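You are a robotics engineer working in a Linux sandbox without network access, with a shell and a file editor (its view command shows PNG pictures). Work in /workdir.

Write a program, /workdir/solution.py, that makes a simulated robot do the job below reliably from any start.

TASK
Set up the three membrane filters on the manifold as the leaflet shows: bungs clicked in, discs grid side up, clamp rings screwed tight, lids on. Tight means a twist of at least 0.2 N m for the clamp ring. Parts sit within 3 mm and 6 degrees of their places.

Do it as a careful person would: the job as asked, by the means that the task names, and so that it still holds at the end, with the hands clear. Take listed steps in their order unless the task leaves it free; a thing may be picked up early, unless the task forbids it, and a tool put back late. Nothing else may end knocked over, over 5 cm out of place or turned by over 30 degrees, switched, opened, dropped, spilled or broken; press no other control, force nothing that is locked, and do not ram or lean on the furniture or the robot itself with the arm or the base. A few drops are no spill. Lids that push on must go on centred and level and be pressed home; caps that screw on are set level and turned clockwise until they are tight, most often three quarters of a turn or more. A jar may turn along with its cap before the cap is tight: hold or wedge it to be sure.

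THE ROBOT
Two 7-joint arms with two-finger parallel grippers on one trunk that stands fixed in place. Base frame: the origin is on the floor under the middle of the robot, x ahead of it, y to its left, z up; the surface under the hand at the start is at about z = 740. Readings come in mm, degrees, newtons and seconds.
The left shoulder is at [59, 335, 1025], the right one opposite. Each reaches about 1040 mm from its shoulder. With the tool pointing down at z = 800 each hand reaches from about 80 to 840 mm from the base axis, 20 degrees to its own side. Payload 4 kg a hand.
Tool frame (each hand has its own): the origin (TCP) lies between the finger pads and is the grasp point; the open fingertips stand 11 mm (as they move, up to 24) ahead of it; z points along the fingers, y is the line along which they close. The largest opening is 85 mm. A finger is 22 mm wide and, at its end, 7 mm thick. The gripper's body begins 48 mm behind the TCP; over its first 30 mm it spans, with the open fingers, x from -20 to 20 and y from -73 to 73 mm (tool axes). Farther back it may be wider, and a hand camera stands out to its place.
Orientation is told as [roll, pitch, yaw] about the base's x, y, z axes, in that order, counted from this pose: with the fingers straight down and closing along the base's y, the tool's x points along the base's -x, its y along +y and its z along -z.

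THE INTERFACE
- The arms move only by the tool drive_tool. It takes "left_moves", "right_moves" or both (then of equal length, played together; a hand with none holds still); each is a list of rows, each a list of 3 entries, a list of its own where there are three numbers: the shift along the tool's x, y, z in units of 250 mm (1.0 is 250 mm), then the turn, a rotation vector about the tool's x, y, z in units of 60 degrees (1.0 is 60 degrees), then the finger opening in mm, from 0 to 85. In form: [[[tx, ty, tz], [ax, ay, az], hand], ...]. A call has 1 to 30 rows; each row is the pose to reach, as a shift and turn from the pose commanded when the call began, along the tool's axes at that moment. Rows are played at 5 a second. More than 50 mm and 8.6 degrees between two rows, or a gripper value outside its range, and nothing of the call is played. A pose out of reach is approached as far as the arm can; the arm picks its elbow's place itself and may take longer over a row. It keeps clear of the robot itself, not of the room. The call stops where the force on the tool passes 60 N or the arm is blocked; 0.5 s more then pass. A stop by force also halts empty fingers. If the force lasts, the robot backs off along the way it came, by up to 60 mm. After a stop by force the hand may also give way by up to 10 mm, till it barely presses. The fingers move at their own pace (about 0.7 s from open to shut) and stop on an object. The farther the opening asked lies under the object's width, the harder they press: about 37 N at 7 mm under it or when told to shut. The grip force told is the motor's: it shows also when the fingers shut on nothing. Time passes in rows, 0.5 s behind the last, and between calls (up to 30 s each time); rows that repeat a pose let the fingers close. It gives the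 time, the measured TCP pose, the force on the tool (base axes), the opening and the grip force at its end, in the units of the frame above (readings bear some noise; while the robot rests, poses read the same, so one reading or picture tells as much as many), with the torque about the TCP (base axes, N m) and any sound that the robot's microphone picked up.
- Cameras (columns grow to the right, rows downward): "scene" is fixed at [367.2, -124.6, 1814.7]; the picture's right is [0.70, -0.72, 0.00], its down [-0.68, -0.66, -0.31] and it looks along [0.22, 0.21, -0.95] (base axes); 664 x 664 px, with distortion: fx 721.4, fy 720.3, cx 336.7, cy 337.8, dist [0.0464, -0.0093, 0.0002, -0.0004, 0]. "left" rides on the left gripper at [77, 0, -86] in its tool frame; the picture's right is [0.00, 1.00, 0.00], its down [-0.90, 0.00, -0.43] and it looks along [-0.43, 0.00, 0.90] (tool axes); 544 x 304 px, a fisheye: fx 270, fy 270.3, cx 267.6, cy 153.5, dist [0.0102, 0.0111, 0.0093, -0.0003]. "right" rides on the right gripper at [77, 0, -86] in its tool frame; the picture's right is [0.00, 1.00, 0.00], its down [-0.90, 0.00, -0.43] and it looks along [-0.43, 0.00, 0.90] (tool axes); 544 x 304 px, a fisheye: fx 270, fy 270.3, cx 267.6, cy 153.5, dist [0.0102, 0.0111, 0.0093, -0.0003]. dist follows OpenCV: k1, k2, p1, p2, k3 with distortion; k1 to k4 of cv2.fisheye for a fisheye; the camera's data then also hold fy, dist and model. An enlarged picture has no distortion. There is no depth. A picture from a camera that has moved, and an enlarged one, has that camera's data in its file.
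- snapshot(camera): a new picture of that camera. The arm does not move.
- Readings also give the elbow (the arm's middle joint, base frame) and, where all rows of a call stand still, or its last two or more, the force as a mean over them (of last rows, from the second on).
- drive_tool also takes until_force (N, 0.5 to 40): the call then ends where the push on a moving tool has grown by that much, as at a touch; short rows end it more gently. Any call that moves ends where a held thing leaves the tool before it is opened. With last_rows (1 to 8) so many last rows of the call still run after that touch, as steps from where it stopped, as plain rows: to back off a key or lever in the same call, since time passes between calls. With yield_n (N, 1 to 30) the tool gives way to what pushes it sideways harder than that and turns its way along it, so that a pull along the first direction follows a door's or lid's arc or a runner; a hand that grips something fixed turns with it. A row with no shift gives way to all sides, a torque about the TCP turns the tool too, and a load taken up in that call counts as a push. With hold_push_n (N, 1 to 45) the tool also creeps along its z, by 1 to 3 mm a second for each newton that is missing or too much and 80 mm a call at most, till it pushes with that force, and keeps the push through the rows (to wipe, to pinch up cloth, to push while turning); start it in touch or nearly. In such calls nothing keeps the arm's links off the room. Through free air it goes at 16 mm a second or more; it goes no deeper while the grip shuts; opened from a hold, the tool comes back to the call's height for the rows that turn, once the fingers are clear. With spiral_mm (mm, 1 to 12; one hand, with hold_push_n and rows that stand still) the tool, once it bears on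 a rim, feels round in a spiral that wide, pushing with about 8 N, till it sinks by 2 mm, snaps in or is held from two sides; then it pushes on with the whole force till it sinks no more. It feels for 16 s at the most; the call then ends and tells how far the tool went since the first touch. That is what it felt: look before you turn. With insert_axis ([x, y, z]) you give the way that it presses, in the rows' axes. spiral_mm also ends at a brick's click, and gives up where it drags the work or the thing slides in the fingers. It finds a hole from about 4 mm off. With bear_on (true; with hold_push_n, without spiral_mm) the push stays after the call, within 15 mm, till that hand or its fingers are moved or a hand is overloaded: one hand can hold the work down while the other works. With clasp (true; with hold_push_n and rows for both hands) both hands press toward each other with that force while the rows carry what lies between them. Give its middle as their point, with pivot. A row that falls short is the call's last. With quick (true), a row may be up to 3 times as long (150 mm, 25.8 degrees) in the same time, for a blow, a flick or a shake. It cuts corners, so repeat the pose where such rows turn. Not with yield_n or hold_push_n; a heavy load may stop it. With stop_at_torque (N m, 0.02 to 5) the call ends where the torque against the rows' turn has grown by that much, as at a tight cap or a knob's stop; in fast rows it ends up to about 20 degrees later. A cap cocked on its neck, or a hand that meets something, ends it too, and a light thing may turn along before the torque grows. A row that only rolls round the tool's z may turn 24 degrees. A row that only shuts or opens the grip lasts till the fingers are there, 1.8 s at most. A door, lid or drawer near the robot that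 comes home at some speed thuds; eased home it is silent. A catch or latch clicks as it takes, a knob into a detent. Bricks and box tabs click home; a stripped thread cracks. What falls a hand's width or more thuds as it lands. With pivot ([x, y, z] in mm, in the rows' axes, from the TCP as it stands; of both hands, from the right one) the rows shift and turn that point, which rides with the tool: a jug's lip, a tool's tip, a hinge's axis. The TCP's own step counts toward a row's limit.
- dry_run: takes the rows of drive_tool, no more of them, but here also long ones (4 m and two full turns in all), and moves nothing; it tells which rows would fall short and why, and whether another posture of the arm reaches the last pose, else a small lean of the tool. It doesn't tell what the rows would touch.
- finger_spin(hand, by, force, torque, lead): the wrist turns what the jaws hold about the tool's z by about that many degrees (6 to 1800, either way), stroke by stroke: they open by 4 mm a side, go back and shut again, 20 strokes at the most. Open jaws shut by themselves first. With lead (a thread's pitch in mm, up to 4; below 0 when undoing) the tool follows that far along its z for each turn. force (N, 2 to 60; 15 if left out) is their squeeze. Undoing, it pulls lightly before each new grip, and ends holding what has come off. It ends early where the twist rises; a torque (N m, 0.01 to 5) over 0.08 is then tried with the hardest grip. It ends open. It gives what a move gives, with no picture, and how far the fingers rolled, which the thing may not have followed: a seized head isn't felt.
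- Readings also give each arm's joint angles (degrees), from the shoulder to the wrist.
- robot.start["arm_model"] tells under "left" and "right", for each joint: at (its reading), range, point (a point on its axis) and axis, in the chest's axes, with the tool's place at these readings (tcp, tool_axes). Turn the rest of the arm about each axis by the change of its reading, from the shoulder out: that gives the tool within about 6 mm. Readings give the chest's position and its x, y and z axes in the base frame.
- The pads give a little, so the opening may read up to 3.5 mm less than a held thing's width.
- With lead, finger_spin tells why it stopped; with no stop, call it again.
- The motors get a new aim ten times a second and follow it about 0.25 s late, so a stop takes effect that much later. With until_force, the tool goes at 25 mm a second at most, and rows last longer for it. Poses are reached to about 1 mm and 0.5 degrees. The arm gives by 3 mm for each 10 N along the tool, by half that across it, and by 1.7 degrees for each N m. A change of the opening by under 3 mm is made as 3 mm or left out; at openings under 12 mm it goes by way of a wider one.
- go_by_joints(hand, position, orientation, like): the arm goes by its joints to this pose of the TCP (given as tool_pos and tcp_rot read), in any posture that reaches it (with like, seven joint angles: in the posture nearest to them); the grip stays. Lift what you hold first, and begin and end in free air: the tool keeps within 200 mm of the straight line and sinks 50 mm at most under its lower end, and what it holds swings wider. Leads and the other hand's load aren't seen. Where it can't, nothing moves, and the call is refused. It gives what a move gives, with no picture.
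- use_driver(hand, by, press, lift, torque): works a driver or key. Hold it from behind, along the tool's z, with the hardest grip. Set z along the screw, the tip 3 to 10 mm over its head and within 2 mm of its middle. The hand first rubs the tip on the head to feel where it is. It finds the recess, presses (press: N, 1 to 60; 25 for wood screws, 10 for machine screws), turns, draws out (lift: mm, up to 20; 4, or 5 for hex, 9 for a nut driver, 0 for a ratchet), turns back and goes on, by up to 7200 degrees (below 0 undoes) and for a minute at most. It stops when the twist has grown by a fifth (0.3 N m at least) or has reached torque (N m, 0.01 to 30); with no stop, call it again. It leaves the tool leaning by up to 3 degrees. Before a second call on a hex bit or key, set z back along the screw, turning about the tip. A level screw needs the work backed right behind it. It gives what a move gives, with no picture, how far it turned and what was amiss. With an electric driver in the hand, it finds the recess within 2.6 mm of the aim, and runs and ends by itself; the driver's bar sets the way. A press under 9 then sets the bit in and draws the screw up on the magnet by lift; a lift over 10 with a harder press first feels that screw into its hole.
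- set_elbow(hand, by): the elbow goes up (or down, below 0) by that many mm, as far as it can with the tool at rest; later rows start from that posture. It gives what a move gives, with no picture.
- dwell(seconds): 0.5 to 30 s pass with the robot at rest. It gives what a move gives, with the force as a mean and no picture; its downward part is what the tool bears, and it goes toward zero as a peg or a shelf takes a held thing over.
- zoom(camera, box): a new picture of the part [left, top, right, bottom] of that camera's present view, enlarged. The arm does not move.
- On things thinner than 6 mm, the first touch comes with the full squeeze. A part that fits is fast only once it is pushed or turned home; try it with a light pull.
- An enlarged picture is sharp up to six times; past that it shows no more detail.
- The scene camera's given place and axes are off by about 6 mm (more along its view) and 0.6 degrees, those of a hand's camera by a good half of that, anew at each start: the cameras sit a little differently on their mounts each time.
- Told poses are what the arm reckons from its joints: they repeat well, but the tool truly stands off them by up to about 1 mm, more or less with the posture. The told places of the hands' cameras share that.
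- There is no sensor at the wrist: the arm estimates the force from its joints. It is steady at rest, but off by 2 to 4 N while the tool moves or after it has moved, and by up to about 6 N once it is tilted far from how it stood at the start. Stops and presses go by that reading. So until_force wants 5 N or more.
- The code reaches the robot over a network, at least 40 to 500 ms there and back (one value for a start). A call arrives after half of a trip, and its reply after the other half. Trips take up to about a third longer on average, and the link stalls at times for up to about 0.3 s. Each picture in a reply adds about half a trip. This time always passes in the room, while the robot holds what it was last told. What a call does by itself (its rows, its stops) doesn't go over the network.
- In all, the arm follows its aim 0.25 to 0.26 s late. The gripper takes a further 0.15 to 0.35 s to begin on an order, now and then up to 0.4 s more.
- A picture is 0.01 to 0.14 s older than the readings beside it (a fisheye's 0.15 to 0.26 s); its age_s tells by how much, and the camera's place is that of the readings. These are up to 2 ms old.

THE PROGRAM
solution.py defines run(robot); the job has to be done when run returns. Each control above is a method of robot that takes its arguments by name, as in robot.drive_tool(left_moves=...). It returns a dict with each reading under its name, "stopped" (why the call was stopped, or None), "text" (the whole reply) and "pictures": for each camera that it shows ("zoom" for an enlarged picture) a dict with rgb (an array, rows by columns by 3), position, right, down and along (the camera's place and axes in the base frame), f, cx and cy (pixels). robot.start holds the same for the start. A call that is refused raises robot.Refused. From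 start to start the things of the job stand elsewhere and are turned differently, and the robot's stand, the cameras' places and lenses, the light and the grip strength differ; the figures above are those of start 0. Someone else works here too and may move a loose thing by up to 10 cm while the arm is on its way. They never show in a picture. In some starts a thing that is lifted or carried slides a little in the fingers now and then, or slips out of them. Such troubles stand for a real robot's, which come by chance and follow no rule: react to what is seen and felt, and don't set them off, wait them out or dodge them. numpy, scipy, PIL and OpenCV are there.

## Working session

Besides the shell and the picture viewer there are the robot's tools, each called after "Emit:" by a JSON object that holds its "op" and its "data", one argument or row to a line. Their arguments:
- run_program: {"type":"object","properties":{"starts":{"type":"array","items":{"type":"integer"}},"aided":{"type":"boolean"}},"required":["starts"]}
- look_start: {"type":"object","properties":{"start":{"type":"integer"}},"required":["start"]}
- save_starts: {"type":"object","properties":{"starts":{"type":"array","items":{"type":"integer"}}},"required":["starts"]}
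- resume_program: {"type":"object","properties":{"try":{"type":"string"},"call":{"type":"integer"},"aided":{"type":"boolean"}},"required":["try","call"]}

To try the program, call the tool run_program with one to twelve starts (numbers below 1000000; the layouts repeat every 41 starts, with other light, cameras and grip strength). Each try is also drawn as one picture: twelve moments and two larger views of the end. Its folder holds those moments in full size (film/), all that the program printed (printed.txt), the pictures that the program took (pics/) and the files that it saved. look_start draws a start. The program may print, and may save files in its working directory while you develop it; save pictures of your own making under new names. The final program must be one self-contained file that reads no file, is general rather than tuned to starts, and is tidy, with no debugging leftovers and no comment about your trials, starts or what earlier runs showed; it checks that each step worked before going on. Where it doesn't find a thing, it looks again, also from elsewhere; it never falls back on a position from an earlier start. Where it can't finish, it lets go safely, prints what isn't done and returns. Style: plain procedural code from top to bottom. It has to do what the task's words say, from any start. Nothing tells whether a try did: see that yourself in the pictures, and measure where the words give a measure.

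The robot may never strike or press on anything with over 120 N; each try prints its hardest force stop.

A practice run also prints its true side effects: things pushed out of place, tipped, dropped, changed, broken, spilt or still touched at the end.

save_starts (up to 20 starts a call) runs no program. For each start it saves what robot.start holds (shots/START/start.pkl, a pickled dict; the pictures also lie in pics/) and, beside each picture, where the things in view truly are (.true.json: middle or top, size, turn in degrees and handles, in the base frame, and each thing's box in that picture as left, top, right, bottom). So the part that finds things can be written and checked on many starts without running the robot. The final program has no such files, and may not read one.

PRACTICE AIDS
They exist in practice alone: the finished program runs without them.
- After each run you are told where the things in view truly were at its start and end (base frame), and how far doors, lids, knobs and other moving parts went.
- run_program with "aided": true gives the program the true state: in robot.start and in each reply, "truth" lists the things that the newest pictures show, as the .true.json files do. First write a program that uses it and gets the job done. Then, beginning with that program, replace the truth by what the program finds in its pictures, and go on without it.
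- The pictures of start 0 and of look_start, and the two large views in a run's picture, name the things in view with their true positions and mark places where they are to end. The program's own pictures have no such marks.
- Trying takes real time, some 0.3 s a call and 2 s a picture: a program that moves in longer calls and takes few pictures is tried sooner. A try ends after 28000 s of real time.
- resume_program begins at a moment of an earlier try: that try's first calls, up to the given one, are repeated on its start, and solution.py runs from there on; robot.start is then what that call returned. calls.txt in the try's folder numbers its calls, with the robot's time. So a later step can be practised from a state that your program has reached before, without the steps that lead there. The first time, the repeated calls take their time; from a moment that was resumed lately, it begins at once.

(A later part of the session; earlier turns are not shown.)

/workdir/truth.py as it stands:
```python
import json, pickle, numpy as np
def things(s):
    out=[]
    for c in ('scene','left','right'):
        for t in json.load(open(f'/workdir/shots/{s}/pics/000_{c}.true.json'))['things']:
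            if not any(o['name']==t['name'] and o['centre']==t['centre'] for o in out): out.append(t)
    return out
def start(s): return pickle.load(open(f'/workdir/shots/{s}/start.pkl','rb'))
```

```bash
cd /workdir && cat solution.py | tail -150; ls runs/017_start10 runs/017_start10/pics | head -30; cat runs/017_start10/calls.txt | head -20
```

```text
        balls += [(55, 30 * s, -155, 21), (0, 28 * s, -85, 22)]
        for x in (-7.5, 0, 7.5):
            balls += [(x, s * (gap + y), tip - z, r) for y, z, r in
                      ((3.5, 3.5, 3.5), (4.5, 12, 4), (6, 22, 5), (9, 33, 6), (17, 43, 7), (24, 51, 7))]
        balls += [(0, s * (gap / 2 + 42), tip / 2 - 68, 9), (0, 60 * s, -84, 10)]
        for x in (-13, 13):
            balls += [(x, s * (gap + 7.5), tip - 44.5, 6.5), (x, s * (gap / 2 + 10), tip / 2 - 61, 6.5)]
    return np.array(balls, float)


def bulk(hand, q, opening, extra=()):
    places, spins, points, _ = forward(hand, q)
    balls = np.vstack([hull(opening), np.reshape(extra, (-1, 4))])
    centres = [places[:, None] + balls[:, :3] @ spins.transpose(0, 2, 1)]
    share = np.linspace(0, 1, 6)[:, None]
    centres.append(points[:, [5]] * (1 - share) + points[:, [3]] * share)
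    centres.append(points[:, [3]] * (1 - share[1:4]) + points[:, [1]] * share[1:4])
    return np.concatenate(centres, 1), np.r_[balls[:, 3], 56, 46, 46, 46, 50, 64, 52, 50, 50]


def other(hand):
    return HANDS[1 - HANDS.index(hand)]


def gap_to_arm(centres, radii, hand, q, opening):
    theirs, sizes = bulk(hand, q[None], opening)
    return (np.linalg.norm(centres[:, :, None] - theirs[0], axis=3) - radii[:, None] - sizes).min((1, 2))


def clearance(hand, q, opening, extra=(), skip=None, alone=False):
    centres, radii = bulk(hand, q, opening, extra)
    gap = centres[..., 2] - TABLE + 8
    for x, y, radius, top in world["posts"]:
        if skip is None or np.hypot(x - skip[0], y - skip[1]) > 12:
            side, over = np.hypot(centres[..., 0] - x, centres[..., 1] - y) - radius, centres[..., 2] - top
            gap = np.minimum(gap, np.where((side > 0) & (over > 0), np.hypot(side, over), np.maximum(side, over)))
    for middle, axes, half in world["boxes"]:
        out = np.abs((centres - middle) @ axes) - half
        gap = np.minimum(gap, np.linalg.norm(np.maximum(out, 0), axis=2) + np.minimum(out.max(2), 0))
    gap = (gap - radii).min(1)
    if alone:
        return gap
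    return np.minimum(gap, gap_to_arm(centres, radii, other(hand), joints(other(hand)), asked[other(hand)]) - 10)


def glide(robot, hand, place=None, spin=None, opening=None, step=45.0, rest=0, **options):
    if opening is not None:
        asked[hand] = float(opening)
    here, facing = pose(hand)
    shift = np.zeros(3) if place is None else facing.T @ (place - here)
    swing = np.zeros(3) if spin is None else Rotation.from_matrix(facing.T @ spin).as_rotvec(degrees=True)
    count = max(np.linalg.norm(shift) / step, np.linalg.norm(swing) / 8, 1)
    count = min(int(np.ceil(count)), 30 - rest)
    rows = [[(shift * i / count / 250).tolist(), (swing * i / count / 60).tolist(), asked[hand]]
            for i in range(1, count + 1)]
    now.update(robot.drive_tool(**{hand + "_moves": rows + rows[-1:] * rest}, **options))
    return now["stopped"]


def swing_to(robot, hand, q):
    places, spins, _, _ = forward(hand, q[None])
    angles = Rotation.from_matrix(spins[0] @ FINGERS_DOWN).as_euler("xyz", degrees=True)
    now.update(robot.go_by_joints(hand=hand, position=places[0].tolist(), orientation=angles.tolist(),
                                  like=q.tolist()))


def path_gap(hand, first, last):
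    path = np.linspace(first, last, 25)
    gap = clearance(hand, path, asked[hand], load.get(hand, ()))
    places = forward(hand, path)[0]
    ends = [gap[i] + np.linalg.norm(places - places[i], axis=1) / 5 - 3 for i in (0, -1)]
    return (gap - np.minimum(22, np.minimum(*ends))).min()


def travel(robot, hand, place, spin):
    here, facing = pose(hand)
    lifts = np.array([0, 40, 80, 130, 190, 260])
    starts, start_slack = inverse(hand, here + lifts[:, None] * UP, np.tile(facing, (6, 1, 1)), joints(hand), joints(hand)[2])
    ends, end_slack = inverse(hand, place + lifts[:, None] * UP, np.tile(spin, (6, 1, 1)))
    starts[0], start_slack[0] = joints(hand), 99
    pairs = sorted((lifts[i] + lifts[j], i, j) for i in range(6) for j in range(6) if start_slack[i] > 0 and end_slack[j] > 0)
    for _, i, j in pairs:
        if path_gap(hand, starts[i], ends[j]) >= 0:
            if i:
                glide(robot, hand, here + lifts[i] * UP)
            swing_to(robot, hand, ends[j])
            if j:
                glide(robot, hand, place, spin)
            return True
    return False

import json
def fishp(pic,X):
    c=(np.atleast_2d(np.array(X,float))-pic['position'])@np.array([pic['right'],pic['down'],pic['along']]).T
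    r=np.hypot(c[:,0],c[:,1])+1e-9; th=np.arctan2(r,c[:,2]); k=pic['dist']
    td=th*(1+k[0]*th**2+k[1]*th**4+k[2]*th**6+k[3]*th**8)
    return np.c_[pic['f']*td*c[:,0]/r+pic['cx'],pic['fy']*td*c[:,1]/r+pic['cy']]
def campic(robot,h):
    p0=robot.start['pictures'][h]; Rs=Rotation.from_euler("xyz", robot.start[h + "_tcp_rot"], degrees=True).as_matrix()@FINGERS_DOWN; ps=np.array(robot.start[h+'_tool_pos'])
    p,R=pose(h); T=R@Rs.T; q=dict(p0)
    q['position']=p+T@(p0['position']-ps)
    for k in ('right','down','along'): q[k]=T@p0[k]
    return q
def zoomat(robot,h,X,half):
    pic=campic(robot,h); uv=fishp(pic,X)[0]; d=np.linalg.norm(np.array(X)-pic['position']); s=half/d*pic['f']
    b=[max(0,uv[0]-s),max(0,uv[1]-s),min(544,uv[0]+s),min(304,uv[1]+s)]
    return robot.zoom(camera=h,box=[int(x) for x in b])
def run(robot):
    import pickle
    now.update(robot.start); read_arms(robot.start); asked.update(left=85.,right=85.)
    T=[]; D=dict(survey=[],close=[])
    def note(r):
        for t in r.get('truth',[]):
            for o in T:
                if o['name']==t['name'] and np.linalg.norm(np.subtract(o['centre'],t['centre']))<3: break
            else: T.append(t)
        return r
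    note(robot.start)
    print(travel(robot,'right',np.array([340,-430,1120.]),attitude(165,0)),now['t'])
    for x,y,lean in [(400,320,0),(400,110,0),(400,-100,0),(450,-100,22),(450,110,22),(450,320,22),(600,320,30),(600,110,30),(600,-100,30)]:
        ok=travel(robot,'left',np.array([x,y,1040.]),attitude(180,lean))
        a=note(robot.snapshot(camera='left'))['pictures']['left']; b=robot.zoom(camera='left',box=[120,0,424,304])['pictures']['zoom']
        D['survey'].append((a,b))
    print(now['t'])
    m=[t for t in T if 'manifold' in t['name']][0]; mc=np.array(m['centre'])
    for t in T:
        if t is not m: world['posts'].append((*t['centre'][:2],t['size'][0]/2,t['foot_top_z'][1]))
    world['boxes']=[(mc,turn(UP,m['yaw']),np.array([170,46,34.])),(np.array([500,max(t['centre'][1] for t in T)+130,1000]),np.eye(3),np.array([900,100,900.])),
      (mc+[150+100*.87,0,100-50],turn(np.array([0,1.,0]),30),np.array([100,260,300.]))]
    rng=np.random.default_rng(0)
    jobs=[]
    for k in ('bung','holder','disc','funnel','ring','lid'):
        c=[t for t in T if t['name'].endswith(k)]; c.sort(key=lambda t:-t['tilt']*9+np.hypot(t['centre'][0]-400,t['centre'][1]-200))
        jobs.append((k,np.array(c[0]['centre']),c[0]['foot_top_z'][1],c[0]['tilt'],4 if k=='ring' else 2))
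    jobs.append(('socket',np.r_[mc[:2],800],808,0,2))
    for k,c,top,tilt,n in jobs:
        done=0
        for it in range(60):
            yaw=rng.uniform(60,300); lean=rng.choice([0,0,20,30,-20]); R=attitude(yaw,lean); p=np.array([c[0],c[1],top+60])
            q,s=inverse('left',p[None],R[None])
            if s[0]<10 or clearance('left',q,85)[0]<20: continue
            if not travel(robot,'left',p,R): print('no path'); continue
            glide(robot,'left')
            r=zoomat(robot,'left',c,48)
            D['close'].append(dict(kind=k,centre=c,top=top,tilt=tilt,pic=r['pictures']['zoom'],pose=pose('left'),truth=r.get('truth')))
            done+=1
            if done==n: break
    D['truth']=T; D['start']={k:v for k,v in robot.start.items()}
    pickle.dump(D,open('data.pkl','wb'))
    travel(robot,'left',np.array([400,300,1100.]),attitude(180,0))
runs/017_start10:
calls.txt
data.pkl
film
film.png
pics
printed.txt
solution.py

runs/017_start10/pics:
000_left.json
000_left.png
000_right.json
000_right.png
000_scene.json
000_scene.png
005_left.json
005_left.png
006_zoom.json
006_zoom.png
008_left.json
008_left.png
009_zoom.json
009_zoom.png
012_left.json
012_left.png
013_zoom.json
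013_zoom.png
015_left.json
015_left.png
1 7.4 s go_by_joints
2 15.8 s go_by_joints
3 16.2 s snapshot
4 16.7 s zoom
5 19.5 s go_by_joints
6 19.9 s snapshot
7 20.3 s zoom
8 23.0 s go_by_joints
9 23.3 s snapshot
10 23.8 s zoom
11 26.0 s go_by_joints
12 26.4 s snapshot
13 26.9 s zoom
14 29.5 s go_by_joints
15 29.8 s snapshot
16 30.3 s zoom
17 33.8 s go_by_joints
18 34.1 s snapshot
19 34.6 s zoom
20 36.6 s go_by_joints
```

```bash
cd /workdir && python -c "
from truth import *
for t in things(10): print(t)
s=start(10); print(s.keys()); print(s['text'][:1500]); print(s['arm_model']['left'])
"; cat t9.py; cat mont.py
```

```text
{'name': 'filter manifold', 'centre': [570.0, 122.0, 774.0], 'size': [340.0, 92.0, 68.0], 'yaw': -90.0, 'tilt': 0, 'foot_top_z': [740.0, 808.0], 'box': [400, 334, 531, 464]}
{'name': 'filter holder', 'centre': [625.0, 432.0, 769.0], 'size': [50.0, 50.0, 58.0], 'yaw': 151.0, 'tilt': 0, 'foot_top_z': [740.0, 798.0], 'box': [415, 291, 442, 323]}
{'name': 'membrane disc', 'centre': [323.0, 340.0, 758.0], 'size': [38.0, 38.0, 6.0], 'yaw': -90.0, 'tilt': 0, 'foot_top_z': [755.0, 761.0], 'box': [269, 339, 291, 351]}
{'name': 'filter funnel', 'centre': [405.0, 133.0, 772.0], 'size': [48.0, 48.0, 64.0], 'yaw': -175.0, 'tilt': 0, 'foot_top_z': [740.0, 804.0], 'box': [331, 365, 363, 418]}
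{'name': 'funnel lid', 'centre': [320.0, 122.0, 754.0], 'size': [46.0, 46.0, 27.0], 'yaw': -180.0, 'tilt': 0, 'foot_top_z': [740.0, 767.0], 'box': [276, 402, 308, 426]}
{'name': 'filter holder', 'centre': [381.0, 514.0, 769.0], 'size': [50.0, 50.0, 58.0], 'yaw': 113.0, 'tilt': 0, 'foot_top_z': [740.0, 798.0], 'box': [287, 285, 312, 315]}
{'name': 'membrane disc', 'centre': [395.0, 340.0, 758.0], 'size': [38.0, 38.0, 6.0], 'yaw': -90.0, 'tilt': 0, 'foot_top_z': [755.0, 761.0], 'box': [309, 336, 330, 347]}
{'name': 'filter funnel', 'centre': [474.0, -50.0, 772.0], 'size': [48.0, 48.0, 64.0], 'yaw': -25.0, 'tilt': 0, 'foot_top_z': [740.0, 804.0], 'box': [409, 427, 451, 493]}
{'name': 'funnel lid', 'centre': [474.0, 248.0, 754.0], 'size': [46.0, 46.0, 27.0], 'yaw': -130.0, 'tilt': 0, 'foot_top_z': [740.0, 767.0], 'box': [361, 355, 388, 376]}
{'name': 'filter holder', 'centre': [300.0, 505.0, 769.0], 'size': [50.0, 50.0, 58.0], 'yaw': 117.0, 'tilt': 0, 'foot_top_z': [740.0, 798.0], 'box': [247, 289, 273, 320]}
{'name': 'membrane disc', 'centre': [467.0, 340.0, 758.0], 'size': [38.0, 38.0, 6.0], 'yaw': -90.0, 'tilt': 0, 'foot_top_z': [755.0, 761.0], 'box': [349, 333, 370, 345]}
{'name': 'filter funnel', 'centre': [509.0, -154.0, 772.0], 'size': [48.0, 48.0, 64.0], 'yaw': -98.0, 'tilt': 0, 'foot_top_z': [740.0, 804.0], 'box': [466, 477, 518, 553]}
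{'name': 'funnel lid', 'centre': [475.0, 166.0, 754.0], 'size': [46.0, 46.0, 27.0], 'yaw': -10.0, 'tilt': 0, 'foot_top_z': [740.0, 767.0], 'box': [373, 378, 402, 401]}
{'name': 'rubber bung', 'centre': [317.0, 248.0, 753.0], 'size': [34.0, 34.0, 26.0], 'yaw': 73.0, 'tilt': 0, 'foot_top_z': [740.0, 766.0], 'box': [270, 360, 292, 382]}
{'name': 'clamp ring', 'centre': [380.0, -2.0, 750.0], 'size': [57.0, 57.0, 20.0], 'yaw': -84.0, 'tilt': 0, 'foot_top_z': [740.0, 760.0], 'box': [325, 440, 371, 480]}
{'name': 'rubber bung', 'centre': [403.0, 203.0, 753.0], 'size': [34.0, 34.0, 26.0], 'yaw': 163.0, 'tilt': 0, 'foot_top_z': [740.0, 766.0], 'box': [327, 368, 334, 390]}
dict_keys(['stopped', 'text', 't', 'left_tool_pos', 'left_tcp_rot', 'left_wrist_force', 'left_ft_torque', 'left_opening', 'left_finger_force', 'left_joint angles', 'left_elbow', 'right_tool_pos', 'right_tcp_rot', 'right_wrist_force', 'right_ft_torque', 'right_opening', 'right_finger_force', 'right_joint angles', 'right_elbow', 'chest position', 'chest axes', 'pictures', 'arm_model'])
t: 0.0
left_tool_pos: [481.6, 401.6, 1081.3]
left_tcp_rot: [0.0, -0.1, 0.0]
left_wrist_force: [0.0, 0.0, 0.0]
left_ft_torque: [0.0, 0.0, 0.0]
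left_opening: 85.2
left_finger_force: 0.0
left_joint angles: [32.9, 23.4, 64.9, 82.7, -21.1, 87.1, -148.8]
left_elbow: [209.0, 244.3, 1409.0]
right_tool_pos: [374.4, -31.2, 1016.7]
right_tcp_rot: [0.0, 0.1, 0.1]
right_wrist_force: [0.0, 0.0, 0.0]
right_ft_torque: [0.0, 0.0, 0.0]
right_opening: 85.2
right_finger_force: 0.0
right_joint angles: [38.2, 19.0, -7.1, 89.1, 2.4, 72.1, 134.5]
right_elbow: [170.1, -250.0, 1423.0]
chest position: [0.0, 0.1, 1024.9]
chest axes: [[1.0, 0.0004, 0.0], [-0.0004, 1.0, 0.0], [0.0, 0.0, 1.0]]
{'at': [32.89, 23.38, 64.92, 82.69, -21.11, 87.06, -148.76], 'range': [[-175.0, 175.0], [-126.0, 126.0], [-175.0, 175.0], [2.0, 145.0], [-175.0, 175.0], [-117.0, 117.0], [-175.0, 175.0]], 'point': [[60.0, 330.0, -128.4], [62.9, 334.5, 0.0], [136.5, 294.5, 193.1], [209.6, 244.1, 383.9], [390.6, 346.8, 371.2], [481.2, 401.4, 365.9], [481.5, 401.3, 198.5]], 'axis': [[0.0, 0.0, -1.0], [0.543, 0.8398, 0.0], [0.3332, -0.2155, 0.9179], [-0.468, 0.8073, 0.3594], [0.8543, 0.5174, -0.05], [-0.5181, 0.8553, -0.0003], [0.0013, 0.0004, -1.0]], 'slides': [False, False, False, False, False, False, False], 'tcp': [481.7, 401.4, 56.4], 'tool_axes': [[-1.0, 0.0006, -0.0013], [0.0006, 1.0, 0.0004], [0.0013, 0.0004, -1.0]]}
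from lib import *
MM=pickle.load(open('mounts.pkl','rb')); np.set_printoptions(suppress=True,linewidth=170,precision=2)
ims=[]
for s in SS:
    d=D(s); mount['left']=MM[s]; V=sviews(d); T=[t for t in d['truth'] if 'manifold' not in t['name']]; m=[t for t in d['truth'] if 'manifold' in t['name']][0]['centre']
    lm=max(t['centre'][1] for t in T); w=find_wall(V,min(t['centre'][0] for t in T),lm); sc,f,ax=find_leaflet(V,m)
    best=[]
    for tl in np.arange(16,42,2):
        up=ax[:,0]*np.sin(np.radians(tl))+UP*np.cos(np.radians(tl)); P=f+np.arange(10,330,2)[::-1,None,None]*up+np.arange(260,-260,-2)[None,:,None]*ax[:,1]
        I=[sample(v['rgb'].mean(2).astype(np.float32),project(v,P)) for v in V[6:]]; J=[i-cv2.GaussianBlur(i,(0,0),4) for i in I]
        best.append((sum((J[a]*J[b])[60:,50:-50].clip(-400,400).mean() for a,b in((0,1),(1,2))),tl,sample(V[7]['rgb'],project(V[7],P))))
    b=max(best,key=lambda x:x[0]); ims.append(b[2])
    print(s,'wall',np.round(w,2),'gap',w[0]-lm,'leaflet',round(sc,3),f,np.degrees(np.arctan2(ax[1,0],ax[0,0])).round(1),'rel',f[:2]-m[:2],'tilt',b[1])
save('m1.png',tile(ims,6))
import sys
from PIL import Image, ImageDraw
def mont(out, files, cols=3, size=None):
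    ims=[Image.open(f).convert('RGB') for f in files]
    if size: ims=[im.resize((size,int(size*im.height/im.width)),Image.LANCZOS) for im in ims]
    w=max(i.width for i in ims);h=max(i.height for i in ims)
    rows=(len(ims)+cols-1)//cols
    W=Image.new('RGB',(w*cols,h*rows))
    for i,im in enumerate(ims):
        W.paste(im,((i%cols)*w,(i//cols)*h))
        ImageDraw.Draw(W).text(((i%cols)*w+3,(i//cols)*h+3),'/'.join(files[i].split('/')[-3:]),fill=(255,255,0))
    W.save(out)
if __name__=='__main__':
    mont(sys.argv[1],sys.argv[4:],int(sys.argv[2]),int(sys.argv[3]) or None)
```

View /workdir/start0/pics/000_scene.png

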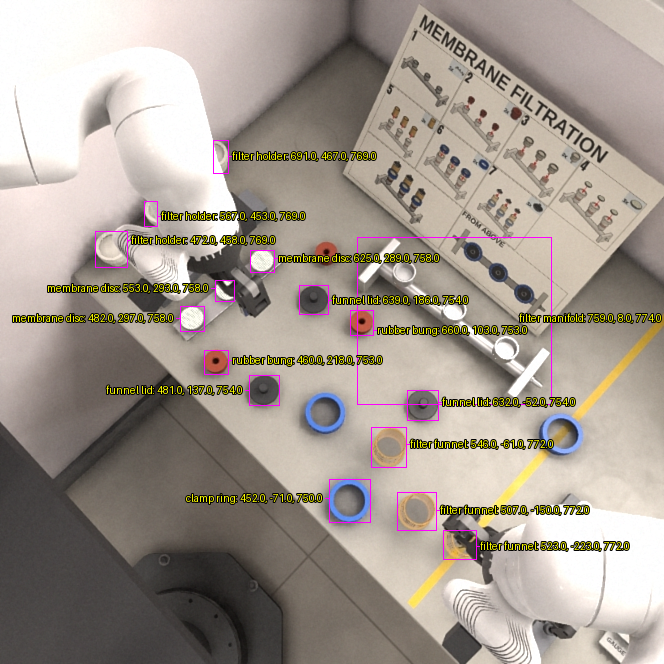

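```bash
cd /workdir && for r in 008 009 012 013 014 015; do echo "=== $r"; cat runs/${r}_start10/printed.txt | cut -c1-220 | head -60; done
```

```text
=== 008
 t 74.0 [570.2, 216.3, 849.1] [0.0, -0.1, 90.4] F [-0.5, 0.0, 0.5] T [-0.21, 0.03, -0.02] op 0.0 46.7 
push t 79.0 [571.0, 216.1, 844.1] [-0.5, -0.1, 90.4] F [-12.9, 4.5, 45.6] T [-0.25, 0.53, 0.09] op 0.0 48.2 ['heard: snap']
down t 89.0 [624.8, 432.7, 803.6] [0.3, 0.0, 89.6] F [-0.8, 0.9, -1.3] T [-0.26, -0.02, -0.07] op 66.0 0.1 
grip t 90.5 [624.8, 432.9, 804.1] [0.3, 0.0, 89.7] F [-0.4, 0.9, -1.7] T [-0.27, 0.08, -0.05] op 49.6 16.6 
lift t 91.7 [625.3, 430.9, 822.7] [-0.2, -0.3, 90.2] F [0.1, 0.1, 0.7] T [-0.19, 0.11, 0.02] op 49.6 16.2 
lift t 93.8 [624.7, 433.3, 979.8] [0.1, 0.1, 89.8] F [0.3, 0.8, -0.1] T [-0.19, 0.16, 0.03] op 49.6 16.3 
over t 99.2 [570.3, 217.1, 887.3] [0.1, 0.1, 89.7] F [1.0, 2.1, -0.1] T [-0.4, 0.22, 0.14] op 49.6 16.7 
touch t 101.3 [570.3, 217.1, 881.9] [0.1, 0.1, 89.8] F [-0.6, 1.1, 1.2] T [-0.25, 0.05, 0.1] op 49.6 15.9 ['stopped in row 6 (left hand): the force on the tool changed ']
press t 102.5 [570.4, 217.0, 882.1] [0.1, 0.1, 89.8] F [-1.5, 1.3, 4.5] T [-0.24, 0.06, 0.1] op 49.6 15.9 
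press t 103.7 [570.3, 217.0, 881.9] [0.0, 0.1, 89.8] F [-2.9, 1.8, 9.4] T [-0.24, 0.16, 0.09] op 49.6 16.3 
press t 105.0 [570.7, 217.1, 881.4] [0.0, 0.1, 89.8] F [-3.2, 2.0, 11.8] T [-0.24, 0.16, 0.08] op 49.6 15.9 
unpress t 106.8 [570.9, 217.2, 880.2] [0.0, 0.1, 89.8] F [-0.4, 0.9, -0.3] T [-0.18, 0.05, 0.03] op 49.6 16.0 
twist t 108.2 [570.9, 217.4, 880.2] [0.0, 0.0, 80.1] F [-0.3, 1.4, 0.2] T [-0.29, 0.13, 0.0] op 49.6 17.1 
twist t 109.7 [570.9, 217.1, 880.3] [0.0, -0.1, 69.9] F [-0.1, 1.1, 0.4] T [-0.39, 0.0, 0.0] op 49.6 17.0 
twist t 111.1 [570.9, 217.1, 880.4] [-0.1, -0.1, 59.9] F [-0.4, 1.2, 0.7] T [-0.31, -0.09, -0.02] op 49.6 16.3 
open t 112.6 [570.9, 217.0, 880.3] [-0.1, -0.1, 59.9] F [-0.3, 1.4, 1.3] T [-0.32, -0.07, -0.02] op 60.4 0.1 
   truth [('filter manifold', [570.0, 122.0, 774.0], -90.0, 0, [740.0, 808.0]), ('filter holder', [570.0, 217.0, 825.0], 116.0, 0, [796.0, 854.0]), ('rubber bung', [570.0, 217.0, 807.0], 157.0, 0, [794.0, 820.0])]
down t 122.2 [467.7, 340.0, 779.0] [-0.2, 0.1, 90.0] F [0.7, 0.3, 0.4] T [-0.31, 0.07, 0.15] op 54.5 0.0 
grip t 123.7 [467.5, 340.4, 779.0] [-0.3, -0.4, 89.9] F [-0.9, 1.9, 0.8] T [-0.46, -0.15, 0.13] op 38.0 15.7 
lift t 124.9 [466.5, 340.1, 798.8] [0.3, 0.0, 89.9] F [0.0, 1.0, 0.4] T [-0.22, 0.05, -0.07] op 38.0 16.3 
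lift t 127.3 [467.1, 340.2, 980.3] [0.2, 0.0, 90.0] F [1.1, 1.8, 0.4] T [-0.66, 0.22, -0.03] op 38.0 16.2 
over t 132.7 [570.6, 217.2, 885.1] [0.0, 0.0, 90.1] F [0.3, 1.5, 0.1] T [-0.4, 0.06, 0.16] op 38.0 15.1 
touch t 135.5 [570.8, 217.0, 877.2] [0.0, 0.0, 90.1] F [1.1, 0.7, 1.8] T [-0.2, 0.15, 0.01] op 38.0 15.5 ['stopped in row 10 (left hand): the force on the tool changed']
open t 136.9 [570.7, 216.9, 877.2] [0.0, 0.0, 90.1] F [0.9, 0.7, 1.2] T [-0.21, 0.13, 0.0] op 47.6 0.0 
   truth [('filter manifold', [570.0, 122.0, 774.0], -90.0, 0, [740.0, 808.0]), ('filter holder', [570.0, 217.0, 825.0], 116.0, 0, [796.0, 854.0]), ('membrane disc', [571.0, 217.0, 853.0], -90.0, 0, [850.0, 856.0]), ('ru
down t 146.2 [475.0, 95.3, 804.1] [-0.1, 0.0, 90.1] F [0.5, 1.6, 1.1] T [-0.24, 0.03, 0.14] op 57.6 0.1 
grip t 147.8 [474.9, 95.3, 804.2] [-0.1, 0.0, 89.6] F [0.2, 1.7, 0.1] T [-0.2, 0.01, 0.1] op 43.6 24.7 
lift t 149.4 [475.6, 94.3, 824.8] [0.4, 0.0, 90.1] F [0.1, 0.3, -0.4] T [-0.28, 0.15, -0.15] op 43.6 24.8 
lift t 151.6 [474.4, 95.0, 980.6] [-0.1, -0.2, 90.0] F [-1.0, 0.9, 0.4] T [-0.28, -0.15, -0.14] op 43.2 22.8 
over t 156.5 [570.4, 217.3, 927.2] [0.0, 0.2, 90.0] F [0.6, 2.3, -0.6] T [-0.34, 0.17, 0.05] op 43.2 22.8 
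touch t 159.3 [570.7, 217.2, 918.6] [0.0, 0.1, 90.0] F [0.6, 0.8, 2.4] T [-0.27, 0.17, 0.08] op 43.2 23.2 ['stopped in row 10 (left hand): the force on the tool changed']
open t 161.3 [570.7, 217.2, 918.6] [0.0, 0.1, 90.0] F [0.7, 0.8, 2.1] T [-0.24, 0.17, 0.08] op 52.8 0.0 
   truth [('filter manifold', [570.0, 122.0, 774.0], -90.0, 0, [740.0, 808.0]), ('filter holder', [570.0, 217.0, 825.0], 116.0, 0, [796.0, 854.0]), ('filter funnel', [571.0, 218.0, 886.0], -175.0, 0, [854.0, 918.0]), ('r
down t 171.3 [379.9, -1.8, 770.3] [-0.2, 0.0, 90.0] F [-1.5, 1.5, 1.1] T [-0.35, -0.18, 0.15] op 73.6 0.0 
grip t 173.0 [380.0, -1.7, 770.4] [0.3, -0.1, 90.0] F [-0.2, 2.6, 0.2] T [-0.56, -0.02, 0.1] op 58.4 21.8 
lift t 174.4 [380.3, -1.6, 791.3] [-0.1, 0.4, 90.0] F [1.1, 1.8, 0.5] T [-0.31, 0.07, -0.11] op 58.4 22.1 
lift t 176.7 [379.4, -2.6, 979.7] [-0.1, -0.4, 90.0] F [0.2, 0.7, -0.2] T [-0.08, 0.09, 0.09] op 58.4 21.8 
over t 182.2 [570.2, 216.5, 955.6] [0.0, 0.1, 89.9] F [0.0, 0.4, 1.2] T [-0.14, -0.1, 0.08] op 58.4 21.9 
touch t 185.0 [571.1, 216.9, 924.9] [-0.1, 0.0, 90.0] F [0.0, 1.2, 3.1] T [-0.17, 0.01, 0.22] op 58.0 21.1 ['stopped in row 10 (left hand): the force on the tool changed']
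press t 186.8 [570.9, 217.0, 924.8] [-0.3, 0.0, 90.0] F [-0.1, 1.2, 5.1] T [-0.18, -0.17, 0.25] op 58.0 20.7 
press t 188.0 [571.1, 217.0, 924.8] [-0.3, 0.0, 90.0] F [-0.3, 1.4, 7.7] T [-0.19, -0.07, 0.28] op 58.0 20.8 
press t 189.3 [571.3, 216.9, 924.6] [-0.5, 0.0, 90.0] F [-1.2, 1.1, 9.3] T [-0.14, -0.1, 0.3] op 58.0 21.2 
=== 009
 t 193.8 [570.3, 216.5, 925.6] [-0.1, 0.1, 90.0] F [0.4, 1.4, 1.2] T [-0.4, -0.13, 0.06] op 58.0 20.6 
   truth [('manifold', [570.0, 122.0, 774.0], -90.0, 0), ('holder', [571.0, 217.0, 825.0], 116.0, 0), ('funnel', [570.0, 217.0, 886.0], -177.0, 0), ('ring', [571.0, 217.0, 860.0], -87.0, 0), ('bung', [570.0, 217.0, 807.0
touch t 203.9 [570.6, 217.1, 870.3] [0.1, 0.1, 130.3] F [-0.4, 0.6, 1.9] T [-0.2, 0.03, 0.18] op 68.4 0.1 
up t 205.7 [570.6, 217.3, 872.6] [0.0, 0.1, 130.2] F [0.7, 1.5, 0.7] T [-0.37, 0.19, 0.06] op 68.4 0.1 
grip t 207.4 [570.5, 217.0, 873.7] [0.0, 0.1, 130.2] F [-0.8, 0.9, 2.7] T [-0.33, -0.03, 0.05] op 59.6 49.2 
twist t 209.2 [570.6, 217.2, 873.5] [0.1, 0.2, 99.9] F [-0.7, 2.0, 2.8] T [-0.54, 0.06, 0.09] op 59.6 48.7 
twist t 211.1 [570.4, 217.2, 873.4] [0.0, 0.1, 70.2] F [-1.2, 1.9, 4.7] T [-0.32, -0.08, 0.02] op 59.6 48.9 
twist t 213.0 [570.7, 217.2, 873.4] [0.0, 0.3, 40.1] F [-1.4, 0.9, 5.1] T [-0.34, 0.02, 0.09] op 59.6 48.8 
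   truth [('manifold', [570.0, 122.0, 774.0], -90.0, 0), ('holder', [571.0, 217.0, 825.0], 75.0, 0), ('funnel', [571.0, 218.0, 886.0], 94.0, 0), ('ring', [571.0, 217.0, 859.0], -177.0, 0), ('bung', [570.0, 217.0, 807.0],
back t 217.9 [571.0, 218.0, 872.1] [0.0, 0.1, 130.1] F [0.2, 1.6, 0.8] T [-0.33, -0.08, 0.06] op 68.8 0.0 
grip t 219.5 [571.0, 217.6, 873.4] [0.0, 0.1, 130.0] F [-1.2, 0.0, 3.4] T [-0.21, -0.15, 0.08] op 60.0 53.9 
twist t 221.4 [570.9, 217.5, 873.2] [-0.3, 0.1, 100.1] F [-1.2, 0.1, 4.8] T [-0.21, 0.03, 0.05] op 60.0 53.6 
twist t 223.2 [570.7, 217.4, 873.1] [-0.4, 0.3, 70.2] F [-1.9, -0.6, 4.5] T [-0.31, 0.04, 0.2] op 60.0 53.4 
twist t 225.1 [571.1, 217.3, 873.2] [-0.3, 0.5, 40.0] F [-0.7, 0.6, 6.8] T [-0.46, 0.0, 0.04] op 60.0 53.7 
   truth [('manifold', [570.0, 122.0, 774.0], -90.0, 0), ('holder', [571.0, 217.0, 825.0], 35.0, 0), ('funnel', [571.0, 218.0, 886.0], 4.0, 0), ('ring', [571.0, 217.0, 859.0], 93.0, 0), ('bung', [570.0, 217.0, 807.0], 15
back t 229.6 [571.0, 217.9, 871.7] [-0.4, 0.2, 130.3] F [0.0, 0.2, 1.1] T [-0.24, 0.11, 0.05] op 68.8 0.0 
grip t 231.2 [570.9, 217.6, 873.1] [-0.4, 0.2, 130.1] F [-1.0, -0.3, 4.4] T [-0.12, 0.1, -0.06] op 60.0 51.8 
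twist t 233.1 [570.7, 217.5, 873.1] [-0.5, 0.2, 100.3] F [-2.1, 0.1, 4.3] T [-0.35, -0.27, 0.13] op 60.0 52.0 
twist t 235.0 [571.0, 217.4, 873.1] [-0.5, 0.4, 70.2] F [-1.6, -0.2, 5.9] T [-0.32, -0.02, -0.04] op 59.6 51.8 
twist t 236.8 [571.1, 217.1, 873.1] [-0.6, 0.2, 40.4] F [-3.2, 0.1, 8.6] T [-0.46, -0.05, 0.09] op 59.6 50.8 
   truth [('manifold', [570.0, 122.0, 774.0], -90.0, 0), ('holder', [571.0, 217.0, 825.0], -38.0, 0), ('funnel', [571.0, 218.0, 886.0], -84.0, 1), ('ring', [571.0, 217.0, 859.0], 4.0, 0), ('bung', [570.0, 217.0, 807.0], 
back t 241.6 [570.7, 218.1, 870.7] [-0.3, -0.4, 130.4] F [-1.3, 1.4, 1.1] T [-0.34, -0.12, -0.05] op 68.8 0.0 
grip t 243.0 [570.5, 217.8, 871.0] [-0.2, -0.4, 130.2] F [-2.4, 0.4, 2.7] T [-0.3, -0.08, -0.08] op 61.6 56.4 
twist t 244.8 [570.8, 217.6, 870.8] [-0.4, -0.4, 99.9] F [-1.4, 2.4, 4.4] T [-0.51, -0.04, 0.11] op 61.6 56.9 
twist t 246.7 [570.4, 217.1, 870.3] [-0.4, -0.3, 70.0] F [-0.6, -1.6, 3.8] T [-0.14, 0.02, -0.02] op 61.6 56.6 
twist t 248.5 [570.7, 216.7, 870.3] [-0.4, -0.3, 40.2] F [-0.5, -1.3, 6.7] T [-0.3, 0.19, 0.15] op 61.6 56.9 
   truth [('manifold', [570.0, 122.0, 774.0], -90.0, 0), ('holder', [570.0, 217.0, 825.0], -70.0, 0), ('funnel', [570.0, 217.0, 886.0], -172.0, 0), ('ring', [570.0, 217.0, 859.0], -86.0, 0), ('bung', [570.0, 217.0, 807.0
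back t 253.2 [570.5, 217.5, 869.9] [-0.6, -0.5, 130.0] F [-0.3, 0.7, 1.3] T [-0.2, 0.03, 0.03] op 68.4 0.1 
=== 012
0 0 -145.0 1.0 T -0.02 0.12 58.0 22.8 [] 
0 1 -160.2 1.3 T -0.06 0.13 58.0 22.6 [] [('holder', 825.0, 116.0), ('funnel', 886.0, -177.0), ('ring', 855.0, -44.0), ('bung', 807.0, 157.0)]
0 2 -175.0 0.5 T 0.06 0.16 58.0 23.1 [] 
0 3 170.0 1.3 T 0.02 0.13 58.0 22.5 [] [('holder', 825.0, 116.0), ('funnel', 886.0, -177.0), ('ring', 855.0, -74.0), ('bung', 807.0, 157.0)]
0 4 155.1 1.6 T -0.05 0.12 58.0 22.1 [] 
0 5 140.1 1.8 T -0.07 0.12 58.0 22.7 [] [('holder', 825.0, 116.0), ('funnel', 886.0, -177.0), ('ring', 855.0, -104.0), ('bung', 807.0, 157.0)]
1 0 -144.9 2.2 T -0.01 0.09 58.0 22.8 [] 
1 1 -159.9 1.0 T -0.07 0.1 58.0 23.3 [] [('holder', 825.0, 116.0), ('funnel', 886.0, -177.0), ('ring', 855.0, -134.0), ('bung', 807.0, 157.0)]
1 2 -174.8 0.7 T 0.11 0.1 58.0 22.9 [] 
1 3 170.2 1.2 T 0.1 0.08 58.0 23.5 [] [('holder', 825.0, 116.0), ('funnel', 886.0, -177.0), ('ring', 854.0, -164.0), ('bung', 807.0, 157.0)]
1 4 154.9 1.1 T 0.11 0.1 58.0 23.3 [] 
1 5 140.1 1.3 T 0.19 0.09 58.0 23.0 [] [('holder', 825.0, 116.0), ('funnel', 886.0, -177.0), ('ring', 854.0, 166.0), ('bung', 807.0, 157.0)]
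2 0 -145.1 3.1 T 0.19 0.18 58.0 22.4 [] 
2 1 -159.9 3.4 T 0.09 0.19 58.0 22.3 [] [('holder', 825.0, 116.0), ('funnel', 886.0, -177.0), ('ring', 854.0, 136.0), ('bung', 807.0, 157.0)]
2 2 -174.8 4.4 T -0.12 0.19 58.0 22.2 [] 
2 3 169.9 4.7 T 0.07 0.18 58.0 21.9 [] [('holder', 825.0, 116.0), ('funnel', 886.0, -177.0), ('ring', 854.0, 106.0), ('bung', 807.0, 157.0)]
2 4 155.0 4.1 T 0.08 0.18 58.0 22.1 [] 
2 5 140.2 4.5 T 0.06 0.16 58.0 22.2 [] [('holder', 825.0, 116.0), ('funnel', 886.0, -177.0), ('ring', 853.0, 76.0), ('bung', 807.0, 157.0)]
3 0 -145.2 1.4 T 0.08 0.17 57.6 21.9 [] 
3 1 -160.3 1.4 T -0.03 0.2 57.6 21.7 [] [('holder', 825.0, 116.0), ('funnel', 886.0, -177.0), ('ring', 853.0, 47.0), ('bung', 807.0, 157.0)]
3 2 -175.2 0.7 T 0.0 0.17 57.6 22.0 [] 
3 3 169.9 0.4 T -0.02 0.19 57.6 21.4 [] [('holder', 825.0, 116.0), ('funnel', 886.0, -177.0), ('ring', 853.0, 17.0), ('bung', 807.0, 157.0)]
3 4 154.8 1.7 T 0.08 0.16 57.6 22.2 [] 
3 5 139.8 0.2 T 0.06 0.19 57.6 21.7 [] [('holder', 825.0, 116.0), ('funnel', 886.0, -177.0), ('ring', 853.0, -13.0), ('bung', 807.0, 157.0)]
=== 013
0 0 -145.0 1.9 T 0.03 0.16 57.6 24.1 [] 
0 1 -159.8 1.4 T 0.08 -0.12 57.6 24.1 [] [('holder', 825.0, 116.0), ('funnel', 886.0, 154.0), ('ring', 853.0, -43.0), ('bung', 807.0, 157.0)]
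0 2 -175.0 0.3 T 0.01 -0.38 57.6 24.0 [] 
0 3 170.5 0.9 T 0.27 -0.5 57.6 23.9 [] [('holder', 825.0, 116.0), ('funnel', 886.0, 125.0), ('ring', 852.0, -72.0), ('bung', 807.0, 157.0)]
0 4 155.5 0.6 T 0.55 -0.59 57.6 22.6 [] [('holder', 825.0, 116.0), ('funnel', 886.0, 110.0), ('ring', 852.0, -84.0), ('bung', 807.0, 157.0)]
0 5 140.7 0.9 T 0.58 -0.42 57.6 22.5 [] [('holder', 825.0, 104.0), ('funnel', 886.0, 95.0), ('ring', 852.0, -98.0), ('bung', 807.0, 157.0)]
1 0 -144.0 1.5 T 0.71 -0.6 57.6 24.1 [] [('holder', 825.0, 92.0), ('funnel', 886.0, 83.0), ('ring', 852.0, -110.0), ('bung', 807.0, 157.0)]
1 1 -159.3 1.2 T 0.53 -0.6 57.6 24.3 [] [('holder', 825.0, 77.0), ('funnel', 886.0, 68.0), ('ring', 852.0, -126.0), ('bung', 807.0, 157.0)]
1 2 -174.2 3.2 T 0.59 -0.42 58.0 25.2 [] [('holder', 825.0, 62.0), ('funnel', 886.0, 53.0), ('ring', 852.0, -140.0), ('bung', 807.0, 157.0)]
1 3 171.4 5.2 T 0.76 -0.56 58.0 25.6 [] [('holder', 825.0, 48.0), ('funnel', 886.0, 39.0), ('ring', 852.0, -154.0), ('bung', 807.0, 156.0)]
=== 014
 t 539.8 [570.5, 216.7, 877.4] [-0.3, 0.6, 171.2] F [-0.7, 1.1, 1.9] T [-0.31, -0.08, -0.04] op 66.0 0.0 
 t 539.8 [558.3, 212.7, 827.8] [-0.1, 81.8, -160.1] F [2.6, -0.6, 1.4] T [0.44, 0.52, 0.17] op 56.0 0.0 
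   truth [('manifold', [570.0, 122.0, 774.0], -90.0, 0), ('holder', [570.0, 217.0, 825.0], 49.0, 0), ('funnel', [570.0, 217.0, 886.0], 40.0, 0), ('ring', [570.0, 217.0, 852.0], -153.0, 0), ('bung', [570.0, 217.0, 807.0],
down t 560.9 [474.7, 248.1, 777.2] [0.5, 0.9, -180.0] F [-0.4, 1.1, 6.5] T [-0.28, -0.43, 0.12] op 40.0 0.0 
grip t 562.4 [474.5, 248.0, 777.5] [0.4, 0.8, -179.8] F [-3.0, 2.6, 9.8] T [-0.35, -0.57, 0.18] op 14.0 15.9 
 t 565.7 [472.8, 247.5, 990.3] [0.1, 0.0, 179.8] F [-0.4, 1.1, 1.6] T [-0.32, 0.01, -0.06] op 14.0 16.0 
 t 569.1 [570.8, 217.5, 965.5] [0.1, -0.1, 179.8] F [-0.1, 0.5, 0.2] T [-0.32, 0.01, -0.1] op 14.0 15.7 
   truth [('manifold', [570.0, 122.0, 774.0], -90.0, 0), ('holder', [571.0, 217.0, 825.0], 50.0, 0), ('funnel', [571.0, 216.0, 886.0], 39.0, 0), ('lid', [570.0, 217.0, 941.0], -130.0, 1), ('disc', [570.0, 217.0, 853.0], 
touch t 573.3 [570.7, 216.8, 949.0] [0.1, -0.1, 179.8] F [-0.5, -0.4, 1.9] T [-0.15, 0.04, 0.13] op 14.0 16.2 ['stopped in row 11 (left hand): the force on the tool changed']
   truth [('manifold', [570.0, 122.0, 774.0], -90.0, 0), ('holder', [571.0, 217.0, 825.0], 50.0, 0), ('funnel', [570.0, 217.0, 886.0], 39.0, 0), ('lid', [570.0, 217.0, 925.0], -130.0, 0), ('disc', [570.0, 217.0, 853.0], 
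 t 575.8 [570.8, 216.8, 949.0] [0.1, -0.1, 179.8] F [-0.3, -0.4, 1.1] T [-0.15, 0.05, 0.14] op 30.0 0.1 
   truth [('manifold', [570.0, 122.0, 774.0], -90.0, 0), ('holder', [571.0, 217.0, 825.0], 50.0, 0), ('funnel', [570.0, 217.0, 886.0], 39.0, 0), ('lid', [570.0, 217.0, 925.0], -130.0, 0), ('ring', [571.0, 217.0, 852.0], 
 t 580.8 [570.4, 217.1, 966.2] [0.1, -0.1, 179.8] F [-0.1, 0.3, 1.3] T [-0.15, 0.1, 0.0] op 0.0 46.0 
 t 581.9 [570.4, 216.9, 964.0] [0.1, -0.2, 179.8] F [-0.1, 0.6, 1.5] T [-0.19, 0.1, -0.03] op 0.0 46.4 
 t 583.0 [570.2, 217.1, 962.1] [0.1, -0.1, 179.8] F [1.2, 0.4, 2.5] T [-0.2, 0.32, 0.0] op 0.0 47.1 
 t 584.0 [570.3, 217.0, 962.1] [0.1, 0.0, 179.8] F [0.9, 1.0, 5.1] T [-0.29, 0.37, 0.01] op 0.0 48.1 
 t 585.1 [570.5, 217.0, 962.1] [0.1, 0.0, 179.8] F [0.0, 1.0, 8.5] T [-0.25, 0.38, 0.0] op 0.0 47.9 
 t 586.1 [571.0, 216.9, 962.1] [0.1, 0.1, 179.8] F [-0.6, 1.2, 11.6] T [-0.28, 0.42, 0.0] op 0.0 47.9 
 t 587.2 [570.8, 217.0, 962.1] [0.2, 0.2, 179.8] F [-1.2, 1.3, 14.4] T [-0.24, 0.42, -0.01] op 0.0 47.4 
 t 588.2 [570.7, 217.0, 962.0] [0.2, 0.3, 179.8] F [-1.5, 1.4, 17.6] T [-0.25, 0.48, -0.01] op 0.0 47.8 
 t 589.3 [570.8, 217.0, 962.1] [0.2, 0.3, 179.8] F [-2.1, 1.6, 20.7] T [-0.26, 0.51, -0.01] op 0.0 47.2 
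 t 590.3 [571.1, 216.9, 962.1] [0.3, 0.4, 179.8] F [-2.7, 1.6, 23.7] T [-0.25, 0.51, -0.01] op 0.0 47.3 
 t 591.3 [571.5, 216.8, 962.1] [0.3, 0.5, 179.8] F [-3.2, 1.6, 26.7] T [-0.26, 0.56, -0.01] op 0.0 48.0 
   truth [('manifold', [570.0, 122.0, 774.0], -90.0, 0), ('holder', [571.0, 217.0, 825.0], 50.0, 0), ('funnel', [570.0, 216.0, 886.0], 39.0, 0), ('lid', [570.0, 217.0, 925.0], -130.0, 0), ('ring', [571.0, 217.0, 852.0], 
=== 015
 t 538.3 [570.6, 216.8, 877.3] [-0.3, 0.6, 171.2] F [-0.7, 1.1, 1.9] T [-0.31, -0.08, -0.04] op 66.0 0.0 
 t 538.3 [558.1, 212.9, 827.5] [0.0, 81.8, -160.0] F [2.4, -0.6, 1.7] T [0.44, 0.46, 0.28] op 39.6 26.7 
 t 539.8 [558.0, 213.0, 827.4] [-0.1, 81.8, -160.1] F [2.3, -0.9, 1.7] T [0.45, 0.47, 0.29] op 39.6 55.5 
 t 542.2 [570.0, 217.7, 875.1] [0.0, -0.2, -131.3] F [-0.2, 0.7, 1.3] T [-0.1, 0.02, -0.02] op 66.0 0.1 
 t 542.2 [558.0, 213.0, 827.4] [-0.2, 81.8, -160.2] F [2.4, -0.5, 1.8] T [0.44, 0.47, 0.28] op 39.6 55.8 
 t 544.4 [570.4, 217.3, 875.3] [0.0, -0.2, -131.4] F [-0.1, 1.1, 1.5] T [-0.21, 0.06, -0.01] op 58.4 56.7 
 t 544.4 [558.0, 213.0, 827.4] [-0.2, 81.8, -160.2] F [2.5, -0.7, 1.8] T [0.34, 0.45, 0.31] op 39.6 56.1 
0 -133.4 1.3 T 1.03 -0.96 58.4 56.5 [] [('holder', 825.0, 48.0), ('funnel', 886.0, 39.0), ('ring', 852.0, -155.0), ('bung', 807.0, 156.0)]
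1 -137.3 1.5 T 1.06 -1.13 58.4 57.1 [] [('holder', 825.0, 44.0), ('funnel', 886.0, 35.0), ('ring', 852.0, -159.0), ('bung', 807.0, 156.0)]
2 -141.8 0.9 T 1.0 -0.97 58.4 56.9 [] [('holder', 825.0, 39.0), ('funnel', 886.0, 30.0), ('ring', 852.0, -163.0), ('bung', 807.0, 156.0)]
3 -146.2 0.7 T 0.64 -0.63 58.4 56.5 [] [('holder', 825.0, 35.0), ('funnel', 886.0, 26.0), ('ring', 852.0, -168.0), ('bung', 807.0, 156.0)]
4 -150.0 0.4 T 0.89 -0.74 58.4 57.0 [] [('holder', 825.0, 31.0), ('funnel', 886.0, 22.0), ('ring', 852.0, -171.0), ('bung', 807.0, 156.0)]
5 -153.4 1.9 T 1.26 -1.01 58.4 56.7 [] [('holder', 825.0, 28.0), ('funnel', 886.0, 19.0), ('ring', 852.0, -175.0), ('bung', 807.0, 156.0)]
6 -157.3 -0.6 T 1.19 -1.12 58.4 57.1 [] [('holder', 825.0, 24.0), ('funnel', 886.0, 15.0), ('ring', 852.0, -179.0), ('bung', 807.0, 156.0)]
7 -161.5 0.5 T 1.04 -1.02 58.4 56.7 [] [('holder', 825.0, 20.0), ('funnel', 886.0, 10.0), ('ring', 852.0, 177.0), ('bung', 807.0, 156.0)]
8 -165.8 0.8 T 0.92 -0.82 58.4 57.0 [] [('holder', 825.0, 15.0), ('funnel', 886.0, 6.0), ('ring', 852.0, 173.0), ('bung', 807.0, 156.0)]
9 -170.5 0.7 T 0.66 -0.6 58.4 57.0 [] [('holder', 825.0, 11.0), ('funnel', 886.0, 1.0), ('ring', 852.0, 168.0), ('bung', 807.0, 156.0)]
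10 -173.7 1.8 T 0.97 -1.16 58.4 56.7 [] [('holder', 825.0, 7.0), ('funnel', 886.0, -2.0), ('ring', 852.0, 165.0), ('bung', 807.0, 156.0)]
11 -177.1 1.0 T 1.24 -1.5 58.4 57.7 [] [('holder', 825.0, 4.0), ('funnel', 886.0, -5.0), ('ring', 852.0, 161.0), ('bung', 807.0, 156.0)]
 t 564.7 [570.9, 217.8, 875.4] [0.0, -0.4, -179.4] F [1.0, 0.6, 0.7] T [-0.1, 0.27, -0.05] op 66.4 0.1 
 t 564.7 [558.3, 212.6, 827.3] [-0.1, 81.8, -160.1] F [3.3, 1.9, 2.4] T [0.49, 0.58, -0.09] op 39.2 55.3 
 t 566.1 [558.2, 212.7, 828.4] [-0.2, 81.8, -160.2] F [3.2, 1.8, 2.2] T [0.46, 0.79, -0.17] op 55.5 0.1 
[('holder', 825.0, 6.0), ('funnel', 886.0, -3.0), ('ring', 852.0, 164.0), ('bung', 807.0, 156.0)]
```

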